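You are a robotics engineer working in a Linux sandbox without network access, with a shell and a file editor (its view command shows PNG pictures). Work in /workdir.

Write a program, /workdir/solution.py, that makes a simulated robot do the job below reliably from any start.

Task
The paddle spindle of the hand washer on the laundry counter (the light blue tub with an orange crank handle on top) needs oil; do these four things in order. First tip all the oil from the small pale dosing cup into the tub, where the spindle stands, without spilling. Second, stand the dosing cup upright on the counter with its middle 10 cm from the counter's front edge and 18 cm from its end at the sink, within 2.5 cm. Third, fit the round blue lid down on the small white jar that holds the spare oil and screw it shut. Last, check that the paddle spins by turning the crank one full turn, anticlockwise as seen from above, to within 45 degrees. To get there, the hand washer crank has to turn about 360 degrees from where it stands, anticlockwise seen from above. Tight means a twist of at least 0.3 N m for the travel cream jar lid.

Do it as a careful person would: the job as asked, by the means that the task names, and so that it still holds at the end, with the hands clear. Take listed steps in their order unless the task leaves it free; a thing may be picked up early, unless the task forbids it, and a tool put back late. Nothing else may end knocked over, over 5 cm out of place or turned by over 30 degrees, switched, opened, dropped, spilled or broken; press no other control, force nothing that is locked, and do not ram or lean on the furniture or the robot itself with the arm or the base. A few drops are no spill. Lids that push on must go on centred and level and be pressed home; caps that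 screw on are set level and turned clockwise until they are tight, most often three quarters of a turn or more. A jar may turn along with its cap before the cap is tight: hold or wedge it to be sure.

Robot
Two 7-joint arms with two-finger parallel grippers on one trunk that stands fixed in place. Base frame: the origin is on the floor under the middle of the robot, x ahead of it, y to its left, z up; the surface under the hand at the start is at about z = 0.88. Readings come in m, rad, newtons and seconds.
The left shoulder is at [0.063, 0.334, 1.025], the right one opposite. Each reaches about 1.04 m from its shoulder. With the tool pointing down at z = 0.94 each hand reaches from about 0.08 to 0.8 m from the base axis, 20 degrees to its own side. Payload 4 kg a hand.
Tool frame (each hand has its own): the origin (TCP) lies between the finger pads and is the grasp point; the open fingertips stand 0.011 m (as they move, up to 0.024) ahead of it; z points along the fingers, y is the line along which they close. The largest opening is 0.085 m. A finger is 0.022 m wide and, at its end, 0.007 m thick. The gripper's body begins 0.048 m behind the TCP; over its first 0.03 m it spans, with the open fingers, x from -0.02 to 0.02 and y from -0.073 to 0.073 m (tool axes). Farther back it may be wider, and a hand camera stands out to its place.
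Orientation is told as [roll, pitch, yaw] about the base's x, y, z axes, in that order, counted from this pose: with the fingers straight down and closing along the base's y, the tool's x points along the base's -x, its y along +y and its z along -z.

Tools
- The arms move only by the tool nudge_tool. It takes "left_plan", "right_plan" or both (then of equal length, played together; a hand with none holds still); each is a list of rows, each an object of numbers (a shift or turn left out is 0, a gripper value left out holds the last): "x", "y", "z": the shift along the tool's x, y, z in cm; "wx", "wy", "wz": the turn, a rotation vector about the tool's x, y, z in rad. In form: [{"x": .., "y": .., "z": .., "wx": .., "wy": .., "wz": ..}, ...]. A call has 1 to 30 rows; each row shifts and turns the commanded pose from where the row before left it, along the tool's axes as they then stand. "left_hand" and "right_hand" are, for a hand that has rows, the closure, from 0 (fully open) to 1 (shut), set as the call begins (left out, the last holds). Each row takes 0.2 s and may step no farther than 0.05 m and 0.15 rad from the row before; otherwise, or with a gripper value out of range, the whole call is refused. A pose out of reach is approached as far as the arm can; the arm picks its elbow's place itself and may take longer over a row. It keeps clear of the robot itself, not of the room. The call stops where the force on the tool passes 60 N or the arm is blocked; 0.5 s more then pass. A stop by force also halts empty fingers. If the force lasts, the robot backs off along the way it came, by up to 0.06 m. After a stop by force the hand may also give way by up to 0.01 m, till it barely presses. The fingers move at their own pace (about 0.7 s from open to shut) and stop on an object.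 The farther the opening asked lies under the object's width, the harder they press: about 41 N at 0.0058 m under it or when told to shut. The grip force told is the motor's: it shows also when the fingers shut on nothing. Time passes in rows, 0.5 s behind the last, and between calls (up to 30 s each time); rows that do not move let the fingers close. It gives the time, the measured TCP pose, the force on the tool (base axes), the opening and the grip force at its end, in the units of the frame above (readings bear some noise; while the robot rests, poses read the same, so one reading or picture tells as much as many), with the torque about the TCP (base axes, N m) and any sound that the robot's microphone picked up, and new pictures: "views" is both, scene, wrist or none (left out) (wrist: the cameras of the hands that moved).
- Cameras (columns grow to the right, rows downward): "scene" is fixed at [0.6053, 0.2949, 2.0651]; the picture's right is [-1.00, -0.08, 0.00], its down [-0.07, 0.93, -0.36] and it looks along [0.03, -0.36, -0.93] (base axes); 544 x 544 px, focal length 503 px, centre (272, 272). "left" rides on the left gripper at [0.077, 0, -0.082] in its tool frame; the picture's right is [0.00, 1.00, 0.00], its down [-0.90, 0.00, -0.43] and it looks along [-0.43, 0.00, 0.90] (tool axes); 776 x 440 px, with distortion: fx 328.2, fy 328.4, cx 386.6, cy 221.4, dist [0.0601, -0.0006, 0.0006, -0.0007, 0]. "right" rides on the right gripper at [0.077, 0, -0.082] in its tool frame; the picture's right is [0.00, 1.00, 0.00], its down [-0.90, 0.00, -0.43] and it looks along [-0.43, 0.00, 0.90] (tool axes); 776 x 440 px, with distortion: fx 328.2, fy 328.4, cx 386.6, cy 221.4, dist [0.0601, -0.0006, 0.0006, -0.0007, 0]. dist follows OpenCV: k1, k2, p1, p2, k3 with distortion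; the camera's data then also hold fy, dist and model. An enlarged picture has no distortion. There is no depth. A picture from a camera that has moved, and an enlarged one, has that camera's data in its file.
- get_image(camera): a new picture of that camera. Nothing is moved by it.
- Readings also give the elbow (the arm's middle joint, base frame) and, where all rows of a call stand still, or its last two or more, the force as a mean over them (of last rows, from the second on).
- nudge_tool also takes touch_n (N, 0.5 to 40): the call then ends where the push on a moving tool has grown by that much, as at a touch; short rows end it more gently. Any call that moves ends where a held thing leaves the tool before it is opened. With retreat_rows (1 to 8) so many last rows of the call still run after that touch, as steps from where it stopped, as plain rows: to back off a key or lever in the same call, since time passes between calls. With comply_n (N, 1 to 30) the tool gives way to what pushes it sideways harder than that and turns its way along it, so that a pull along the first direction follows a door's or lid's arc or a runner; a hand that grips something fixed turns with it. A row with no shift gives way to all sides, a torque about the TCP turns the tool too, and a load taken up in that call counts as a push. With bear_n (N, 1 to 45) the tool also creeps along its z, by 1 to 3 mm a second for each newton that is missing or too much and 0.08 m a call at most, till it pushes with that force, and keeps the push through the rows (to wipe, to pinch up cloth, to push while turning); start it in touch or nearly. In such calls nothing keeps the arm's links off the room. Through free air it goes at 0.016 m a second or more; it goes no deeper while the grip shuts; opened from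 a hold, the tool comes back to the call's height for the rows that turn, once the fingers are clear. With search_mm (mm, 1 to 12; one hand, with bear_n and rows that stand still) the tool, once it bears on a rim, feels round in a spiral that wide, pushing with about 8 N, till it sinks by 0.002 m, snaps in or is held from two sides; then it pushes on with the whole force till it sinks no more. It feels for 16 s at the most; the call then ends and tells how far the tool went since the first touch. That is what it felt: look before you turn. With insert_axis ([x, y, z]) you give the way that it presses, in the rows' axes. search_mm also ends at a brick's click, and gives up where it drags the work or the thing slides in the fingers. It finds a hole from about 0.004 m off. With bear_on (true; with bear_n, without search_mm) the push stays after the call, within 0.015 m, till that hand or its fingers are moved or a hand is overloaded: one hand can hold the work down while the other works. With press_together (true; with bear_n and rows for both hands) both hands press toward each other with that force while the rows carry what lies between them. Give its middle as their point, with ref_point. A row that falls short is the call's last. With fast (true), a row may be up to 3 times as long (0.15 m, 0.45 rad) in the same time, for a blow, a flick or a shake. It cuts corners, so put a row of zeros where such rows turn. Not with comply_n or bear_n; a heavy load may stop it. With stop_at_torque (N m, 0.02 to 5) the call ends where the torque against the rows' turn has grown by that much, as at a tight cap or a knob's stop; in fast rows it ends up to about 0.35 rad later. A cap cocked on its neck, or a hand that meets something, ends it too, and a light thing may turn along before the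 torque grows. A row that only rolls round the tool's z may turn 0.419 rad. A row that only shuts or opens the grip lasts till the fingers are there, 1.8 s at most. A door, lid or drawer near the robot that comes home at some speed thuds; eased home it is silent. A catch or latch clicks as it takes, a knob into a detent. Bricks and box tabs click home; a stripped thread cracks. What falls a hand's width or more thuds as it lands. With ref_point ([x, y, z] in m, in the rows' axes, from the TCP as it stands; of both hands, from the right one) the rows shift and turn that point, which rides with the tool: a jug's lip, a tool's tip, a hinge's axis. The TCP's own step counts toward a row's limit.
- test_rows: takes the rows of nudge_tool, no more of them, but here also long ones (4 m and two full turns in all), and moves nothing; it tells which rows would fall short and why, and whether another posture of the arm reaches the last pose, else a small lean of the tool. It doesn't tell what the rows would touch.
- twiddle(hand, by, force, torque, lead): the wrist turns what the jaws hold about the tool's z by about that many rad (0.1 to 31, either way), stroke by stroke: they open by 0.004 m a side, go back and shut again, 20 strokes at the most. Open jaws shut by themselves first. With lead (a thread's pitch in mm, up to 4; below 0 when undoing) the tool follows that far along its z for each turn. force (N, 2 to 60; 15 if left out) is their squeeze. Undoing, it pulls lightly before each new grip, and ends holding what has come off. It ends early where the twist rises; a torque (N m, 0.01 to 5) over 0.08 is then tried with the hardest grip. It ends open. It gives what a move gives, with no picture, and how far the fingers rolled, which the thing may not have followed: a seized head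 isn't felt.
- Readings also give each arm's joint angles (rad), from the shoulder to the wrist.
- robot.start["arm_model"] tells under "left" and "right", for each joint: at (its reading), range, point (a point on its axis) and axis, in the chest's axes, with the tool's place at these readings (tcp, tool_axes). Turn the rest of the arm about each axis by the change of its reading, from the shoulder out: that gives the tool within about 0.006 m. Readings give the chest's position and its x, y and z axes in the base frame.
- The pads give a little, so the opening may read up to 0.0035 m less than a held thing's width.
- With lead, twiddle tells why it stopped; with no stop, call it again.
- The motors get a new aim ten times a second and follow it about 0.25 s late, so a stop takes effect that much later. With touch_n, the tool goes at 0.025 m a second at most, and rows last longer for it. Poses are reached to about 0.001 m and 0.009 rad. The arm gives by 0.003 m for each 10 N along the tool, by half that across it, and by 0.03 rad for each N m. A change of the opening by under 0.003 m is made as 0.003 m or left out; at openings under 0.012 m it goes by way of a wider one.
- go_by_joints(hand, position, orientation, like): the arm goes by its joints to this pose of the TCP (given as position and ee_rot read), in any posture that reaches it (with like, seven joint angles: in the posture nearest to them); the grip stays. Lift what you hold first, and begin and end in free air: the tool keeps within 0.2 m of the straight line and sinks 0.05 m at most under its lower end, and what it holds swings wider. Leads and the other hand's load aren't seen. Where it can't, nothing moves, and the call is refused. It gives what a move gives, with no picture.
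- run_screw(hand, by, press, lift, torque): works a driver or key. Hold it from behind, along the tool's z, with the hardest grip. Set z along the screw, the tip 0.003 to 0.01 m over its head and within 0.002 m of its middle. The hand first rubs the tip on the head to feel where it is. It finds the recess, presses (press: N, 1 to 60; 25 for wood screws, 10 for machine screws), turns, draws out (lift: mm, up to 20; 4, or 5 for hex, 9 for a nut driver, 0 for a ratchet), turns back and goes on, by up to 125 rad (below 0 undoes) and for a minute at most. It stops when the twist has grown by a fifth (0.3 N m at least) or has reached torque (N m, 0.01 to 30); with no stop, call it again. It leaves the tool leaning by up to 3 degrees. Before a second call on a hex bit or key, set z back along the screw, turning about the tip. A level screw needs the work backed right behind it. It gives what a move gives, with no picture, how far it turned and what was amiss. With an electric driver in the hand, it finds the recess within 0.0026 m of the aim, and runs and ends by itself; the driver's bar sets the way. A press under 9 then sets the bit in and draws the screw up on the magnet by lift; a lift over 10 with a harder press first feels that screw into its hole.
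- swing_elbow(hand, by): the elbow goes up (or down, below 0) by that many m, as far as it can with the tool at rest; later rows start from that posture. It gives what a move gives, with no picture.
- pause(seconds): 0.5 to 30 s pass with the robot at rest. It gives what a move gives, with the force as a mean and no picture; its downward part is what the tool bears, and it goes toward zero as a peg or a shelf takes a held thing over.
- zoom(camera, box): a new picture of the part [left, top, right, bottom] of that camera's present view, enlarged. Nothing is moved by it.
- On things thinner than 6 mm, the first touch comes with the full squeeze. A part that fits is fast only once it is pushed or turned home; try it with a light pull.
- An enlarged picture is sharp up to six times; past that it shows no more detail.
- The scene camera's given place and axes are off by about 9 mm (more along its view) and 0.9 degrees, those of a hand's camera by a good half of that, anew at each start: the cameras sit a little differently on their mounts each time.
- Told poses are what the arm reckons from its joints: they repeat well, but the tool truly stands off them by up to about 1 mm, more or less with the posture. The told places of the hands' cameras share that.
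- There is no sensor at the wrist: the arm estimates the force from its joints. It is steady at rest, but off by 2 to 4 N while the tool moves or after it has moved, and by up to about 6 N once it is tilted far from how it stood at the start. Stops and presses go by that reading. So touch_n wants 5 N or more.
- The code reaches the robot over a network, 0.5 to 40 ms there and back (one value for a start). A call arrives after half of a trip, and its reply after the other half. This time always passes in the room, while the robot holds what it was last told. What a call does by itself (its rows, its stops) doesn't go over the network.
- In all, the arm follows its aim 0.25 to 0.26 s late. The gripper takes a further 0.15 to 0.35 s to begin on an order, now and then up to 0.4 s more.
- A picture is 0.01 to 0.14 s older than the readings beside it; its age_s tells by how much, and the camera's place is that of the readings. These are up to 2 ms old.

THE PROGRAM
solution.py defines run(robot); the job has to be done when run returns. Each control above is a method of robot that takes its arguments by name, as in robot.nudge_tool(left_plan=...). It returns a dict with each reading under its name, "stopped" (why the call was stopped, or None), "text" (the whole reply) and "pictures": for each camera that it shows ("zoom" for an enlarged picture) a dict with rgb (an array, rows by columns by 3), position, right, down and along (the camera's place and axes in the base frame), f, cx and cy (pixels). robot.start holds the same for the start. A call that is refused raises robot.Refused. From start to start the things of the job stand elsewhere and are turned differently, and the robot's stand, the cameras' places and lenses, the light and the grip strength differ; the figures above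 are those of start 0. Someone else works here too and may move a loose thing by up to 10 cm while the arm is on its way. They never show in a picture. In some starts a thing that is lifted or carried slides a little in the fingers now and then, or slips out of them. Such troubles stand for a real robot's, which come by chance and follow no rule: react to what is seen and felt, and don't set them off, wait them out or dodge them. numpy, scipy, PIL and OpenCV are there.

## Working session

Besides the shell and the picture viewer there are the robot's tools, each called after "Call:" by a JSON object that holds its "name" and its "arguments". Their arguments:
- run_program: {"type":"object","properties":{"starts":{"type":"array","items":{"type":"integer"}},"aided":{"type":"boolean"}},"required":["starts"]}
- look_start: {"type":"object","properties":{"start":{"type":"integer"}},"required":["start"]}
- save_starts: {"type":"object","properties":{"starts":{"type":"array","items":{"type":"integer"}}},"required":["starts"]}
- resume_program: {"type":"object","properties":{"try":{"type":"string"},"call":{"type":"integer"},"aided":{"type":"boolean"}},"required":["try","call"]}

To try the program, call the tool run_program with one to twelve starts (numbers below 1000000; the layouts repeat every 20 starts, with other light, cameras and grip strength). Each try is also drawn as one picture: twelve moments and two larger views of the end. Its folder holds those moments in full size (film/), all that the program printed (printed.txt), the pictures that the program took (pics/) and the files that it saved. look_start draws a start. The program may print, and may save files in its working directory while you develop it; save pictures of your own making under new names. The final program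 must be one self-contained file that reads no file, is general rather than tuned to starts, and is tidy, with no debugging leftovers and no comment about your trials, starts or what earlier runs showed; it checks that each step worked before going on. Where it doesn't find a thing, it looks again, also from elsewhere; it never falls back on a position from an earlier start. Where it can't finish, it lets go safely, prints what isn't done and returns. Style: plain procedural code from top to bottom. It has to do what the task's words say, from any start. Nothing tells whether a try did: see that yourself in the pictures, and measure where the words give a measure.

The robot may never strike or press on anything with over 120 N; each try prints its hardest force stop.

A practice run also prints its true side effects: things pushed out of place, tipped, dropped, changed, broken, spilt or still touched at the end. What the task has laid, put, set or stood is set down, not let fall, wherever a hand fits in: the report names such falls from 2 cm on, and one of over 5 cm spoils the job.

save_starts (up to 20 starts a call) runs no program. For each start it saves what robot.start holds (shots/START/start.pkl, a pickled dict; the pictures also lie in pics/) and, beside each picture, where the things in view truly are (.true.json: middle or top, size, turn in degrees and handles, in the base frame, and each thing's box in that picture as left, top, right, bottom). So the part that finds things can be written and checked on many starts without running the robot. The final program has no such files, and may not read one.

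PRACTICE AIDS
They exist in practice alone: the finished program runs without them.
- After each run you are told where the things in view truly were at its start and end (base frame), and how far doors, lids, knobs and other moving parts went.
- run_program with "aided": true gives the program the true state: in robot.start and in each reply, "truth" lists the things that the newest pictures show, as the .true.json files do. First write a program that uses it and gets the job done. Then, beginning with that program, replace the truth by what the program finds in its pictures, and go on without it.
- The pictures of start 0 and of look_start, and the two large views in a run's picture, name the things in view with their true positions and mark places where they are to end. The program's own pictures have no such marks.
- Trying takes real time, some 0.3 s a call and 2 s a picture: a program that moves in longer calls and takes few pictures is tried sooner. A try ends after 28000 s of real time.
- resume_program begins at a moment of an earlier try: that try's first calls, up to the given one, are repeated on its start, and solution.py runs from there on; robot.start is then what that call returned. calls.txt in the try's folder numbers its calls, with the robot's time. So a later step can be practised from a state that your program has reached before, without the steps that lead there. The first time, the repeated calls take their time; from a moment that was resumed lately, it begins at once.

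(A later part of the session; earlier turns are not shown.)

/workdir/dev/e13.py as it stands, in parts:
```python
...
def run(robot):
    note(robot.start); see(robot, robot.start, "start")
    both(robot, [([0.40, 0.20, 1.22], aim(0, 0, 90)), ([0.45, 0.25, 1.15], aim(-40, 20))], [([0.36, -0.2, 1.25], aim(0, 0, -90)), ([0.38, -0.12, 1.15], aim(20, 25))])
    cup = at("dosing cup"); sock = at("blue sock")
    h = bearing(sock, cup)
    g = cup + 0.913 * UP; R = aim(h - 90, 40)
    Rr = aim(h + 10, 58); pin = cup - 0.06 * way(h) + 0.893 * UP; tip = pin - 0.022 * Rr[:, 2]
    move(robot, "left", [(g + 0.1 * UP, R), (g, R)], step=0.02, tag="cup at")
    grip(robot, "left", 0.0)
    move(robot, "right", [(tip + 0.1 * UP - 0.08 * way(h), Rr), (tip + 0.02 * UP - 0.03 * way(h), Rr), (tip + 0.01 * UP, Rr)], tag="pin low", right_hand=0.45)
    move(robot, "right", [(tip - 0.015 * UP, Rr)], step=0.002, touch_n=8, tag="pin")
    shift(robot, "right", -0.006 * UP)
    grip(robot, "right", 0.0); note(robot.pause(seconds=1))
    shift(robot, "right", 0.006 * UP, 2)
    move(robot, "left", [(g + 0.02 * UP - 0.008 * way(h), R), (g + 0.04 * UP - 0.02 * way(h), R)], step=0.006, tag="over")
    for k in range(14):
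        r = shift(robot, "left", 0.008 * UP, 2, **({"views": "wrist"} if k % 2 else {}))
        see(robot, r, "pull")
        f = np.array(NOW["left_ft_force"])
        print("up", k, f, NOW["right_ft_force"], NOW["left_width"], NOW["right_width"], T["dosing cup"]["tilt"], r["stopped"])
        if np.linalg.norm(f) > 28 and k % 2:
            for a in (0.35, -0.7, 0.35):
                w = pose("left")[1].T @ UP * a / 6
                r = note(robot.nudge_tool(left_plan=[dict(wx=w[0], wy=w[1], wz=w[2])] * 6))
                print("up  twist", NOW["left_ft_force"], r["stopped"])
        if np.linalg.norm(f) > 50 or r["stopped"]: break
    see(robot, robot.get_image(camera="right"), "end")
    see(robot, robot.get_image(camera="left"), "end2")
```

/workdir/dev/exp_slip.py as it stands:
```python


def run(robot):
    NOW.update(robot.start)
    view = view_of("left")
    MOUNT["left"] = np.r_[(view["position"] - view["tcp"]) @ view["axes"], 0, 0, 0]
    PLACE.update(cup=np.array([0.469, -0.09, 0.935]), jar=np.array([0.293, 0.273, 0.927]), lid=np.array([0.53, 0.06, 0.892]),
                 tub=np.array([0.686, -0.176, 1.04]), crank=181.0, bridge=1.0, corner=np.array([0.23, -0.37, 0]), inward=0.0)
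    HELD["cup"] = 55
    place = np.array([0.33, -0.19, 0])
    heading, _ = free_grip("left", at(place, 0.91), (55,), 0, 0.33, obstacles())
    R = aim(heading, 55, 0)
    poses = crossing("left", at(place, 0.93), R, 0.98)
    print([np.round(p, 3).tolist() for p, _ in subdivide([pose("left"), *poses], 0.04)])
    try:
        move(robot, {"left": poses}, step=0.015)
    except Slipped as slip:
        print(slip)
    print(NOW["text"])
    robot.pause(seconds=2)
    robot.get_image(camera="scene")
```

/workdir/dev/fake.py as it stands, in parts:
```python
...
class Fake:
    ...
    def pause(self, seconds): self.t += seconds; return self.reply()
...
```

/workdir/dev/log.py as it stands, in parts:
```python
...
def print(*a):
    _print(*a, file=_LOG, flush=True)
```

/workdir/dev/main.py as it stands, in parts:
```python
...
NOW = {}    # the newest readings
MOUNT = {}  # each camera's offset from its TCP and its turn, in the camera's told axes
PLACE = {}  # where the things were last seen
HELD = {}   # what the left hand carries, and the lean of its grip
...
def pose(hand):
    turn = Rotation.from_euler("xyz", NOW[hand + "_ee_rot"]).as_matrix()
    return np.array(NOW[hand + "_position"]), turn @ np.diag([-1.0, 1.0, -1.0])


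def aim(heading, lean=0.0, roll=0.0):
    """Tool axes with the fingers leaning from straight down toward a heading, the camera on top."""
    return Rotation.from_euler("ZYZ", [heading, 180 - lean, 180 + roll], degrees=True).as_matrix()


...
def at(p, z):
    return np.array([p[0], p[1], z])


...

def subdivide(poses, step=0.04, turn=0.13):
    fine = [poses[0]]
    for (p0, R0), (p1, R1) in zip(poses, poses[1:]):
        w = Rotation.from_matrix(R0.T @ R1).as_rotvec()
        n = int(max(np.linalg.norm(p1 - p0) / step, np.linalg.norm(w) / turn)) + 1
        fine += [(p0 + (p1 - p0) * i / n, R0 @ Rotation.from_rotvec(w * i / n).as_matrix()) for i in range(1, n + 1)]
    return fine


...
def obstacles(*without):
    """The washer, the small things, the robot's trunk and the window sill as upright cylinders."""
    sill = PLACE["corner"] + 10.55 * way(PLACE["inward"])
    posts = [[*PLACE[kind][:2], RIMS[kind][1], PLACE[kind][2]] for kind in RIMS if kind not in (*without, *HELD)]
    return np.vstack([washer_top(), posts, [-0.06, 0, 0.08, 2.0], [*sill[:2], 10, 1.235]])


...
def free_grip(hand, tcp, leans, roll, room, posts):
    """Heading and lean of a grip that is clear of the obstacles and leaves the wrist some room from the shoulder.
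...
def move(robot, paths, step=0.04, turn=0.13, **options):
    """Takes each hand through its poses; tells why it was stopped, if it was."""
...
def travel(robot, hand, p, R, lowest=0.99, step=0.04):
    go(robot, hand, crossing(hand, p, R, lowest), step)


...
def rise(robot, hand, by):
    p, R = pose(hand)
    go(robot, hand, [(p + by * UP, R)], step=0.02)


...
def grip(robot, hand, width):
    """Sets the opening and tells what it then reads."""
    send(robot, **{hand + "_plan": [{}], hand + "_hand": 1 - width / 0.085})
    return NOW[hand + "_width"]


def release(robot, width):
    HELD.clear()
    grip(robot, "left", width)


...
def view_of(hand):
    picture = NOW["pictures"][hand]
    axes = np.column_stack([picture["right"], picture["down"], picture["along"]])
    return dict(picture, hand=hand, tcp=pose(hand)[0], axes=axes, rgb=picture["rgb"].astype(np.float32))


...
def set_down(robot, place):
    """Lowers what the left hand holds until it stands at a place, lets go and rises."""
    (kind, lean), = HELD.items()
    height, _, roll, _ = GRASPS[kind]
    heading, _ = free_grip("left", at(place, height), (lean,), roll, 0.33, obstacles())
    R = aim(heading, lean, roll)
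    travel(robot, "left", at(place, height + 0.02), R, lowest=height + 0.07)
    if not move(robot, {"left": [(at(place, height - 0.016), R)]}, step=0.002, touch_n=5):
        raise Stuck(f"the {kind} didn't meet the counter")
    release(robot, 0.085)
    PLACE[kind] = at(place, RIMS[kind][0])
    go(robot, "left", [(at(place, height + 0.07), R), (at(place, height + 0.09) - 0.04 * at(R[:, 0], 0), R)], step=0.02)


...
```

Call:
{"name": "resume_program", "arguments": {"try": "077_start237", "call": 36}}

```text
start 237: the program ran to its end; ended at 97 s after 4 calls; force stops 0; side effects: dose cup is still touched; picture: runs/079_start237/film.png
truly, at the start (base frame, m): dosing cup middle [0.469, -0.09, 0.908], turned -83.0 degrees; hand washer middle [0.686, -0.176, 0.98], turned -89.0 degrees; laundry counter top [0.378, 0.38, 0.88], turned -90.0 degrees; travel cream jar middle [0.293, 0.273, 0.903], turned 123.0 degrees; hand washer crank middle [0.659, -0.176, 1.028], turned to -0.0 degrees (shut 0.0, open 360.0); blue sock middle [0.378, 0.085, 0.883], its own corners [[0.427, 0.161, 0.883], [0.369, 0.184, 0.883], [0.3, 0.018, 0.883], [0.356, -0.029, 0.883]], 100% lying open; scouring sponge middle [0.35, -0.32, 0.896]; travel cream jar lid middle [0.53, 0.06, 0.886], turned 90.0 degrees; red sock middle [0.486, 0.304, 0.883], its own corners [[0.507, 0.392, 0.883], [0.444, 0.394, 0.883], [0.436, 0.215, 0.883], [0.505, 0.189, 0.883]], 100% lying open; laundry soap bar middle [0.61, 0.17, 0.893], turned 90.0 degrees
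truly, at the end (base frame, m): dosing cup middle [0.33, -0.196, 0.961], turned -110.0 degrees; hand washer middle [0.686, -0.176, 0.98], turned -89.0 degrees; laundry counter top [0.378, 0.38, 0.88], turned -90.0 degrees; hand washer crank middle [0.659, -0.176, 1.028], turned to -0.0 degrees (shut 0.0, open 360.0); scouring sponge middle [0.35, -0.32, 0.896]; blue sock middle [0.378, 0.085, 0.883], its own corners [[0.427, 0.161, 0.883], [0.369, 0.184, 0.883], [0.3, 0.018, 0.883], [0.356, -0.029, 0.883]], 100% lying open; travel cream jar lid middle [0.53, 0.06, 0.886], turned 90.0 degrees; tap spout middle [0.704, -0.7, 1.13], turned to 0.0 degrees (shut 0.0, open 60.0)
truly, parts that move: hand washer crank turns from 0 (shut) to 360 (open) degrees: -0 at the start, -0 to -0 on the way, -0 at the end; tap spout turns from 0 (shut) to 60 (open) degrees: 0 at the start, 0 to 0 on the way, 0 at the end
[[0.625, -0.131, 1.2], [0.625, -0.131, 1.2], [0.602, -0.138, 1.196], [0.579, -0.146, 1.193], [0.555, -0.152, 1.19], [0.532, -0.159, 1.187], [0.507, -0.165, 1.183], [0.483, -0.17, 1.18], [0.458, -0.175, 1.177], [0.433, -0.179, 1.173], [0.407, -0.183, 1.17], [0.382, -0.186, 1.167], [0.356, -0.188, 1.163], [0.33, -0.19, 1.16], [0.33, -0.19, 1.122], [0.33, -0.19, 1.083], [0.33, -0.19, 1.045], [0.33, -0.19, 1.007], [0.33, -0.19, 0.968], [0.33, -0.19, 0.93]]
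time: 94.4
left_position: [0.3297, -0.1879, 0.9297]
left_ee_rot: [0.004, 0.958, 1.519]
left_ft_force: [-0.6, 0.9, 0.6]
left_moment: [0.17, -0.06, 0.36]
left_width: 0.0452
left_finger_force: 36.5
left_joint angles: [0.297, 0.686, -0.653, 2.018, -1.862, 0.339, 2.698]
left_elbow: [0.3139, 0.2589, 1.3531]
right_position: [0.4491, -0.5006, 1.2493]
right_ee_rot: [-0.005, 0.874, -2.454]
right_ft_force: [2.0, 1.7, -1.5]
right_moment: [-0.22, 0.12, -0.16]
right_width: 0.0853
right_finger_force: 0.0
right_joint angles: [1.239, -0.75, 1.234, 1.408, 0.093, 1.332, 0.846]
right_elbow: [-0.023, -0.6, 1.3369]
left joints allow a turn about the tool's z of: [0.524, -6.283]
chest position: [0.0001, 0.0001, 1.0247]
chest axes: [[1.0, 0.0, 0.0], [0.0, 1.0, 0.0], [0.0, 0.0, 1.0]]
```

```bash
cd /workdir; cp dev/main.py solution.py
```

```text
(no output)
```

```bash
cd /workdir; python3 - <<'EOF'
s=open('dev/exp_slip.py').read()
s=s.replace('''    print([np.round(p, 3).tolist() for p, _ in subdivide([pose("left"), *poses], 0.04)])
''','''    print("before", NOW["left_width"], NOW["left_finger_force"])
    grip(robot, "left", NOW["left_width"] - 0.001)
    print("after", NOW["left_width"], NOW["left_finger_force"])
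''').replace("step=0.015","step=0.04")
s=s.replace('''    robot.get_image(camera="scene")''','''    robot.get_image(camera="left")''')
open('dev/exp_slip.py','w').write(s)
EOF
cat dev/main.py dev/exp_slip.py > solution.py
```

```text
(no output)
```

Call:
{"name": "resume_program", "arguments": {"try": "077_start237", "call": 36}}

```text
start 237: the program ran to its end; ended at 93 s after 4 calls; force stops 0; side effects: dose cup was dropped, not set down; picture: runs/080_start237/film.png
truly, at the start (base frame, m): dosing cup middle [0.469, -0.09, 0.908], turned -83.0 degrees; hand washer middle [0.686, -0.176, 0.98], turned -89.0 degrees; laundry counter top [0.378, 0.38, 0.88], turned -90.0 degrees; travel cream jar middle [0.293, 0.273, 0.903], turned 123.0 degrees; hand washer crank middle [0.659, -0.176, 1.028], turned to -0.0 degrees (shut 0.0, open 360.0); blue sock middle [0.378, 0.085, 0.883], its own corners [[0.427, 0.161, 0.883], [0.369, 0.184, 0.883], [0.3, 0.018, 0.883], [0.356, -0.029, 0.883]], 100% lying open; scouring sponge middle [0.35, -0.32, 0.896]; travel cream jar lid middle [0.53, 0.06, 0.886], turned 90.0 degrees; red sock middle [0.486, 0.304, 0.883], its own corners [[0.507, 0.392, 0.883], [0.444, 0.394, 0.883], [0.436, 0.215, 0.883], [0.505, 0.189, 0.883]], 100% lying open; laundry soap bar middle [0.61, 0.17, 0.893], turned 90.0 degrees
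truly, at the end (base frame, m): dosing cup middle [0.61, -0.132, 0.912], turned -92.0 degrees; hand washer middle [0.686, -0.176, 0.98], turned -89.0 degrees; laundry counter top [0.378, 0.38, 0.88], turned -90.0 degrees; travel cream jar middle [0.293, 0.273, 0.903], turned 123.0 degrees; hand washer crank middle [0.659, -0.176, 1.028], turned to -0.0 degrees (shut 0.0, open 360.0); scouring sponge middle [0.35, -0.32, 0.896]; blue sock middle [0.378, 0.085, 0.883], its own corners [[0.427, 0.161, 0.883], [0.369, 0.184, 0.883], [0.3, 0.018, 0.883], [0.356, -0.029, 0.883]], 100% lying open; travel cream jar lid middle [0.53, 0.06, 0.886], turned 90.0 degrees; tap spout middle [0.704, -0.7, 1.13], turned to 0.0 degrees (shut 0.0, open 60.0)
truly, parts that move: hand washer crank turns from 0 (shut) to 360 (open) degrees: -0 at the start, -0 to -0 on the way, -0 at the end; tap spout turns from 0 (shut) to 60 (open) degrees: 0 at the start, 0 to 0 on the way, 0 at the end
before 0.0531 38.0
after 0.0519 0.0
time: 90.4
left_position: [0.3289, -0.1896, 0.931]
left_ee_rot: [-0.004, 0.961, 1.513]
left_ft_force: [-0.2, 1.4, 0.3]
left_moment: [0.08, -0.08, 0.09]
left_width: 0.0519
left_finger_force: 0.2
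left_joint angles: [0.017, 1.009, -1.23, 2.011, -1.049, -0.195, 2.093]
left_elbow: [0.413, 0.3331, 1.254]
right_position: [0.449, -0.5007, 1.2493]
right_ee_rot: [-0.005, 0.874, -2.454]
right_ft_force: [3.2, 1.6, -0.8]
right_moment: [-0.22, 0.17, -0.04]
right_width: 0.0853
right_finger_force: 0.1
right_joint angles: [1.239, -0.75, 1.234, 1.41, 0.093, 1.332, 0.846]
right_elbow: [-0.023, -0.6, 1.3369]
left joints allow a turn about the tool's z of: [3.491, -5.934]
chest position: [0.0001, 0.0001, 1.0247]
chest axes: [[1.0, 0.0, 0.0], [0.0, 1.0, 0.0], [0.0, 0.0, 1.0]]
```

```bash
cd /workdir; cp dev/main.py solution.py; grep -h -E "take:|set_down|tip_cup" runs/067_start126/log.txt | cut -c1-220 | head -30
```

```text
14 take:625 l t26.9 [0.58, 0.1002, 1.2399] q [0.5,0.3,0.1,0.9,-0.0,1.5,0.0] F [-0.4, 0.1, -0.8] M [0.1, -0.23, 0.09] w 0.0851 0.0 {left: 1, left_hand: 0.0} 
15 take:629 l t30.3 [0.3658, -0.1278, 1.0004] q [-0.2,0.7,-1.1,2.0,-0.9,0.1,1.8] F [-3.8, 3.4, 2.7] M [0.34, -0.69, 0.65] w 0.0851 0.1 {left: 14} 
16 take:630 l t33.1 [0.3661, -0.1271, 1.0011] q [0.4,0.4,-0.3,2.0,-1.5,0.6,2.2] F [-3.5, 1.9, 0.2] M [0.34, -0.53, 0.25] w 0.0851 0.1 {hand: left, by: 0.2} left hand out of reach, approached as far as the arm can: row 1
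16 take:630 r t33.1 [0.4504, -0.5003, 1.2487] q [1.5,-1.1,0.8,1.4,0.6,1.5,0.4] F [-1.4, -0.9, 0.5] M [-0.06, -0.05, 0.08] w 0.0851 0.1 {hand: left, by: 0.2} left hand out of reach, approached as far as the arm can: row 1
17 take:631 l t33.9 [0.3662, -0.127, 1.0009] q [0.4,0.4,-0.3,2.0,-1.5,0.6,2.2] F [-3.4, 1.8, 0.2] M [0.34, -0.52, 0.24] w 0.0851 0.0 {left: 1, views: wrist} 
18 take:634 l t35.1 [0.3671, -0.1507, 0.9643] q [0.4,0.5,-0.3,2.0,-1.7,0.5,2.4] F [-2.9, 2.3, 1.9] M [0.52, -0.6, 0.27] w 0.0851 0.0 {left: 2} 
19 take:635 l t35.9 [0.3672, -0.1504, 0.9646] q [0.4,0.5,-0.3,2.0,-1.7,0.5,2.4] F [-2.8, 2.1, 1.9] M [0.53, -0.59, 0.26] w 0.0851 0.1 {left: 1, left_hand: 0.0} 
20 take:636 l t38.6 [0.3687, -0.1503, 0.9103] q [0.5,0.6,-0.3,2.1,-1.9,0.6,2.7] F [-3.7, 3.1, 4.0] M [0.58, -0.49, 0.64] w 0.0851 0.1 {left: 11, touch_n: 10} 
21 take:637 l t39.4 [0.3686, -0.15, 0.9098] q [0.5,0.6,-0.3,2.1,-1.9,0.6,2.7] F [-3.6, 2.8, 3.9] M [0.58, -0.48, 0.65] w 0.0851 0.1 {left: 1, views: wrist} 
22 take:638 l t41.3 [0.3685, -0.1501, 0.9101] q [0.5,0.6,-0.3,2.1,-1.9,0.6,2.7] F [-3.8, 2.8, 4.0] M [0.58, -0.48, 0.65] w 0.0532 32.6 {left: 1, left_hand: 1.0} 
35 set_down:652 l t88.8 [0.4278, -0.186, 0.93] q [0.0,0.9,-1.0,1.9,0.5,-0.0,0.5] F [-4.3, 1.8, 2.0] M [0.45, -0.59, 0.59] w 0.0493 29.6 {left: 15} 
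36 set_down:653 l t93.1 [0.4279, -0.1859, 0.8998] q [0.1,0.9,-0.9,1.9,0.5,-0.1,0.5] F [-4.4, 1.7, 2.4] M [0.46, -0.49, 0.63] w 0.0493 29.1 {left: 19, touch_n: 5} stopped in row 19 (left hand): the force on the tool chang
37 set_down:655 l t94.4 [0.4279, -0.1859, 0.8998] q [0.1,0.9,-0.9,1.9,0.5,-0.1,0.5] F [-4.8, 1.4, 1.7] M [0.48, -0.52, 0.64] w 0.0847 0.0 {left: 1, left_hand: 0.0} 
38 set_down:657 l t96.4 [0.426, -0.1627, 0.9998] q [-0.1,0.8,-1.2,1.8,0.4,0.2,0.5] F [-3.1, 2.0, 0.1] M [0.19, -0.51, 0.32] w 0.0847 0.0 {left: 7} 
42 take:625 l t104.5 [0.5797, 0.0999, 1.2399] q [0.4,0.3,0.1,0.9,-0.0,1.5,0.0] F [-0.4, -0.5, -0.8] M [0.42, -0.32, -0.01] w 0.0847 0.1 {left: 1, left_hand: 0.0} 
43 take:629 l t109.1 [0.6362, 0.0225, 0.992] q [0.6,0.9,0.4,0.6,-0.3,1.7,-2.1] F [-0.1, 1.3, 2.2] M [0.05, -0.07, -0.07] w 0.0847 0.1 {left: 20} 
44 take:630 l t109.9 [0.6361, 0.0223, 0.9924] q [0.6,0.9,0.4,0.6,-0.3,1.7,-2.1] F [-0.3, 1.2, 2.3] M [0.07, -0.08, -0.07] w 0.0847 0.1 {hand: left, by: 0.2} left hand out of reach, approached as far as the arm can: row 1
44 take:630 r t109.9 [0.4504, -0.5004, 1.2487] q [1.5,-1.1,0.8,1.4,0.6,1.5,0.4] F [-3.2, -0.7, 2.7] M [-0.12, -0.13, -0.12] w 0.0851 0.0 {hand: left, by: 0.2} left hand out of reach, approached as far as the arm can: row
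45 take:631 l t110.7 [0.6361, 0.0222, 0.9924] q [0.6,0.9,0.4,0.6,-0.3,1.7,-2.1] F [-0.2, 1.3, 2.5] M [0.07, -0.08, -0.07] w 0.0847 0.0 {left: 1, views: wrist} 
46 take:634 l t112.0 [0.6287, 0.0602, 0.9229] q [0.6,0.9,0.4,0.9,-0.3,1.4,-2.0] F [-0.1, -0.9, 0.9] M [0.37, 0.07, 0.02] w 0.0847 0.4 {left: 3} 
47 take:635 l t113.1 [0.6286, 0.0604, 0.9226] q [0.6,0.9,0.4,0.9,-0.3,1.4,-2.0] F [0.5, 0.2, 0.7] M [0.21, 0.2, 0.03] w 0.0748 0.0 {left: 1, left_hand: 0.118} 
48 take:636 l t114.7 [0.6288, 0.0614, 0.9015] q [0.6,0.9,0.4,1.0,-0.3,1.3,-2.0] F [-0.3, -0.1, 2.0] M [0.19, -0.05, 0.19] w 0.0748 0.1 {left: 5, touch_n: 10} 
49 take:637 l t115.4 [0.6287, 0.0612, 0.9015] q [0.6,0.9,0.4,1.0,-0.3,1.3,-2.0] F [-0.2, -0.4, 1.7] M [0.28, -0.06, 0.15] w 0.0748 0.0 {left: 1, views: wrist} 
50 take:638 l t117.3 [0.6284, 0.0611, 0.9013] q [0.6,0.9,0.4,1.0,-0.3,1.3,-2.0] F [-1.1, 0.1, 0.8] M [0.02, -0.12, 0.03] w 0.0583 33.5 {left: 1, left_hand: 1.0} 
```

```bash
cd /workdir; cat > dev/widths.py <<'EOF'
import glob, json, os
for f in sorted(glob.glob('runs/0[2-7]*_start*/calls.jsonl')):
    calls=[json.loads(l) for l in open(f)]
    out=[];held=False;last=None
    for c in calls:
        r=c['r'];kw=c['kw']
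        if 'left_hand' in kw:
            if kw['left_hand']>0.9 and 0.04<r['left_width']<0.056 and c['tag'].startswith('take'):
                held=True;last=r['left_width'];out.append(f"| grip {last*1000:.1f} {r['left_finger_force']:.0f}N t{r['time']:.0f}");continue
            if held: out.append(f"rel z{r['left_position'][2]:.3f}")
            held=False
        if held and abs(r['left_width']-last)>0.0004:
            last=r['left_width'];out.append(f"{c['tag'].split(':')[0]} t{r['time']:.0f} z{r['left_position'][2]:.2f} w{last*1000:.1f}")
    if out: print(os.path.basename(os.path.dirname(f)),' '.join(out))
EOF
python3 dev/widths.py | cut -c1-220
```

```text
040_start29 | grip 54.3 27N t50 take_off_cloth t68 z0.97 w53.2 take_off_cloth t70 z0.96 w53.6 take_off_cloth t74 z0.94 w53.2 take_off_cloth t81 z0.95 w52.1 rel z0.905
040_start35 | grip 53.6 24N t51 take_off_cloth t91 z0.96 w53.2 take_off_cloth t97 z0.92 w54.0 rel z0.930
040_start48 | grip 55.7 22N t53 take_off_cloth t70 z0.96 w53.8 pour_oil t97 z1.20 w53.1 pour_oil t126 z1.13 w51.8 rel z0.906
040_start59 | grip 54.8 20N t53 rel z0.917
043_start29 | grip 53.6 28N t54 take_off_cloth t73 z0.96 w55.1 take_off_cloth t75 z0.96 w54.7 take_off_cloth t91 z0.96 w54.0
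043_start35 | grip 53.6 24N t51 take_off_cloth t72 z0.96 w53.2 take_off_cloth t83 z0.96 w53.6 take_off_cloth t88 z0.96 w53.2
043_start55 | grip 53.6 42N t56
055_start100 | grip 53.2 36N t60 pour_oil t91 z1.15 w52.4 rel z0.909
055_start101 | grip 52.7 19N t42 rel z0.911
055_start102 | grip 52.0 23N t44 pour_oil t78 z1.11 w51.2 rel z0.907
055_start103 | grip 53.2 40N t44 rel z0.910
055_start104 | grip 53.2 23N t43 rel z0.910
055_start105 | grip 52.8 27N t43 pour_oil t66 z1.14 w53.3 rel z0.910
055_start107 | grip 52.5 24N t41 pour_oil t64 z1.13 w51.4 rel z0.907
055_start110 | grip 52.4 35N t45 pour_oil t50 z1.20 w50.3 set_down t102 z0.93 w49.6 rel z0.902
055_start112 | grip 52.7 33N t44 pour_oil t76 z1.17 w52.1 rel z0.910
055_start114 | grip 52.8 37N t44 pour_oil t54 z1.20 w52.1 pour_oil t65 z1.19 w50.2 set_down t85 z0.93 w49.8 rel z0.903
055_start117 | grip 53.6 41N t44 pour_oil t74 z1.16 w53.1 rel z0.909
060_start29 | grip 52.8 27N t50
063_start35 | grip 53.2 24N t49
064_start108 | grip 54.8 28N t50 rel z0.912
064_start109 | grip 53.8 20N t52 rel z0.915
064_start115 | grip 54.0 22N t52 rel z0.913
066_start129 | grip 54.0 41N t61 rel z0.912
067_start126 | grip 53.2 33N t41 pour_oil t47 z1.20 w52.4 pour_oil t61 z1.17 w51.3 pour_oil t84 z1.20 w49.9 set_down t89 z0.93 w49.3 rel z0.900
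067_start128 | grip 54.5 19N t57 pin_cloth t62 z0.92 w55.2 set_down t153 z0.91 w54.5 rel z0.911
067_start131 | grip 53.2 39N t40 set_down t84 z0.93 w52.4 rel z0.909
067_start133 | grip 52.7 30N t46 rel z0.910
067_start134 | grip 52.9 34N t42 rel z0.910
067_start135 | grip 54.9 21N t60 draw_cup t84 z0.94 w54.3 pour_oil t109 z1.20 w52.5 rel z0.909
067_start136 | grip 52.8 25N t44 rel z0.909
067_start138 | grip 53.2 28N t43 pour_oil t65 z1.17 w51.2 set_down t88 z0.93 w50.1 rel z0.901
067_start139 | grip 53.3 29N t41 rel z0.912
068_start101 | grip 53.0 19N t41 rel z0.909
069_start11 | grip 52.4 41N t82 tip_cup t88 z1.20 w51.7 tip_cup t108 z1.16 w51.3 rel z0.904
069_start3 | grip 53.3 42N t86 rel z0.910
070_start29 | grip 53.2 27N t43 rel z0.910
```

```bash
cd /workdir; cat > dev/exp_slip.py <<'EOF'


def run(robot):
    NOW.update(robot.start)
    view = view_of("left")
    MOUNT["left"] = np.r_[(view["position"] - view["tcp"]) @ view["axes"], 0, 0, 0]
    PLACE.update(cup=np.array([0.469, -0.09, 0.935]), jar=np.array([0.293, 0.273, 0.927]), lid=np.array([0.53, 0.06, 0.892]),
                 tub=np.array([0.686, -0.176, 1.04]), crank=181.0, bridge=1.0, corner=np.array([0.23, -0.37, 0]), inward=0.0)
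    HELD["cup"] = 55
    place = np.array([0.33, -0.19, 0])
    heading, _ = free_grip("left", at(place, 0.91), (55,), 0, 0.33, obstacles())
    R = aim(heading, 55, 0)
    try:
        travel(robot, "left", at(place, 0.93), R, lowest=0.98, step=STEP)
        print("carried", NOW["left_width"], NOW["left_finger_force"])
        print(move(robot, {"left": [(at(place, 0.894), R)]}, step=0.002, touch_n=5), NOW["left_position"], NOW["left_width"])
        release(robot, 0.085)
        rise(robot, "left", 0.08)
    except Slipped as slip:
        print(slip, NOW["left_position"], NOW["stopped"])
    robot.pause(seconds=2)
    robot.get_image(camera="scene")
EOF
(cat dev/main.py dev/exp_slip.py; echo "STEP = 0.025") > solution.py
```

```text
(no output)
```

Call:
{"name": "resume_program", "arguments": {"try": "077_start237", "call": 36}}

```text
start 237: the program ran to its end; ended at 99 s after 6 calls; force stops 0; side effects: none; picture: runs/081_start237/film.png
truly, at the start (base frame, m): dosing cup middle [0.469, -0.09, 0.908], turned -83.0 degrees; hand washer middle [0.686, -0.176, 0.98], turned -89.0 degrees; laundry counter top [0.378, 0.38, 0.88], turned -90.0 degrees; travel cream jar middle [0.293, 0.273, 0.903], turned 123.0 degrees; hand washer crank middle [0.659, -0.176, 1.028], turned to -0.0 degrees (shut 0.0, open 360.0); blue sock middle [0.378, 0.085, 0.883], its own corners [[0.427, 0.161, 0.883], [0.369, 0.184, 0.883], [0.3, 0.018, 0.883], [0.356, -0.029, 0.883]], 100% lying open; scouring sponge middle [0.35, -0.32, 0.896]; travel cream jar lid middle [0.53, 0.06, 0.886], turned 90.0 degrees; red sock middle [0.486, 0.304, 0.883], its own corners [[0.507, 0.392, 0.883], [0.444, 0.394, 0.883], [0.436, 0.215, 0.883], [0.505,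 0.189, 0.883]], 100% lying open; laundry soap bar middle [0.61, 0.17, 0.893], turned 90.0 degrees
truly, at the end (base frame, m): dosing cup middle [0.331, -0.19, 0.908], turned -101.0 degrees; hand washer middle [0.686, -0.176, 0.98], turned -89.0 degrees; laundry counter top [0.378, 0.38, 0.88], turned -90.0 degrees; travel cream jar middle [0.293, 0.273, 0.903], turned 123.0 degrees; hand washer crank middle [0.659, -0.176, 1.028], turned to -0.0 degrees (shut 0.0, open 360.0); scouring sponge middle [0.35, -0.32, 0.896]; blue sock middle [0.378, 0.085, 0.883], its own corners [[0.427, 0.161, 0.883], [0.369, 0.184, 0.883], [0.3, 0.018, 0.883], [0.356, -0.029, 0.883]], 100% lying open; travel cream jar lid middle [0.53, 0.06, 0.886], turned 90.0 degrees; tap spout middle [0.704, -0.7, 1.13], turned to 0.0 degrees (shut 0.0, open 60.0)
truly, parts that move: hand washer crank turns from 0 (shut) to 360 (open) degrees: -0 at the start, -0 to -0 on the way, -0 at the end; tap spout turns from 0 (shut) to 60 (open) degrees: 0 at the start, 0 to 0 on the way, 0 at the end
carried 0.0531 37.5
stopped in row 14 (left hand): the force on the tool changed by as much as was asked; the commanded pose now lies on the row's line, as far along as the tool got [0.3295, -0.1903, 0.9098] 0.0536
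```

```bash
cd /workdir; (cat dev/main.py dev/exp_slip.py; echo "STEP = 0.01") > solution.py
```

```text
(no output)
```

Call:
{"name": "resume_program", "arguments": {"try": "077_start237", "call": 36}}

```text
start 237: the program ran to its end; ended at 105 s after 7 calls; force stops 0; side effects: none; picture: runs/082_start237/film.png
truly, at the start (base frame, m): dosing cup middle [0.469, -0.09, 0.908], turned -83.0 degrees; hand washer middle [0.686, -0.176, 0.98], turned -89.0 degrees; laundry counter top [0.378, 0.38, 0.88], turned -90.0 degrees; travel cream jar middle [0.293, 0.273, 0.903], turned 123.0 degrees; hand washer crank middle [0.659, -0.176, 1.028], turned to -0.0 degrees (shut 0.0, open 360.0); blue sock middle [0.378, 0.085, 0.883], its own corners [[0.427, 0.161, 0.883], [0.369, 0.184, 0.883], [0.3, 0.018, 0.883], [0.356, -0.029, 0.883]], 100% lying open; scouring sponge middle [0.35, -0.32, 0.896]; travel cream jar lid middle [0.53, 0.06, 0.886], turned 90.0 degrees; red sock middle [0.486, 0.304, 0.883], its own corners [[0.507, 0.392, 0.883], [0.444, 0.394, 0.883], [0.436, 0.215, 0.883], [0.505, 0.189, 0.883]], 100% lying open; laundry soap bar middle [0.61, 0.17, 0.893], turned 90.0 degrees
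truly, at the end (base frame, m): dosing cup middle [0.331, -0.189, 0.908], turned -102.0 degrees; hand washer middle [0.686, -0.176, 0.98], turned -89.0 degrees; laundry counter top [0.378, 0.38, 0.88], turned -90.0 degrees; travel cream jar middle [0.293, 0.273, 0.903], turned 123.0 degrees; hand washer crank middle [0.659, -0.176, 1.028], turned to -0.0 degrees (shut 0.0, open 360.0); scouring sponge middle [0.35, -0.32, 0.896]; blue sock middle [0.378, 0.085, 0.883], its own corners [[0.427, 0.161, 0.883], [0.369, 0.184, 0.883], [0.3, 0.018, 0.883], [0.356, -0.029, 0.883]], 100% lying open; travel cream jar lid middle [0.53, 0.06, 0.886], turned 90.0 degrees; tap spout middle [0.704, -0.7, 1.13], turned to 0.0 degrees (shut 0.0, open 60.0)
truly, parts that move: hand washer crank turns from 0 (shut) to 360 (open) degrees: -0 at the start, -0 to -0 on the way, -0 at the end; tap spout turns from 0 (shut) to 60 (open) degrees: 0 at the start, 0 to 0 on the way, 0 at the end
carried 0.0531 37.7
stopped in row 14 (left hand): the force on the tool changed by as much as was asked; the commanded pose now lies on the row's line, as far along as the tool got [0.3302, -0.1896, 0.9098] 0.0536
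```

```bash
cd /workdir; cp dev/main.py solution.py
```

```text
(no output)
```

```bash
cd /workdir; python3 - <<'EOF'
s=open('dev/main.py').read()
old='travel(robot, "left", at(place, height + 0.02), R, lowest=height + 0.07)'
assert s.count(old)==1
s=s.replace(old,'travel(robot, "left", at(place, height + 0.02), R, lowest=height + 0.07, step=0.025)')
open('dev/main.py','w').write(s)
EOF
cp dev/main.py dev/main_v7.py; cp dev/main.py solution.py; diff dev/main_v6.py solution.py; md5sum solution.py
```

```text
666c666
<     travel(robot, "left", at(place, height + 0.02), R, lowest=height + 0.07)
---
>     travel(robot, "left", at(place, height + 0.02), R, lowest=height + 0.07, step=0.025)
8daa49b1f7a360e72b8a9a38071c8b27  solution.py
```

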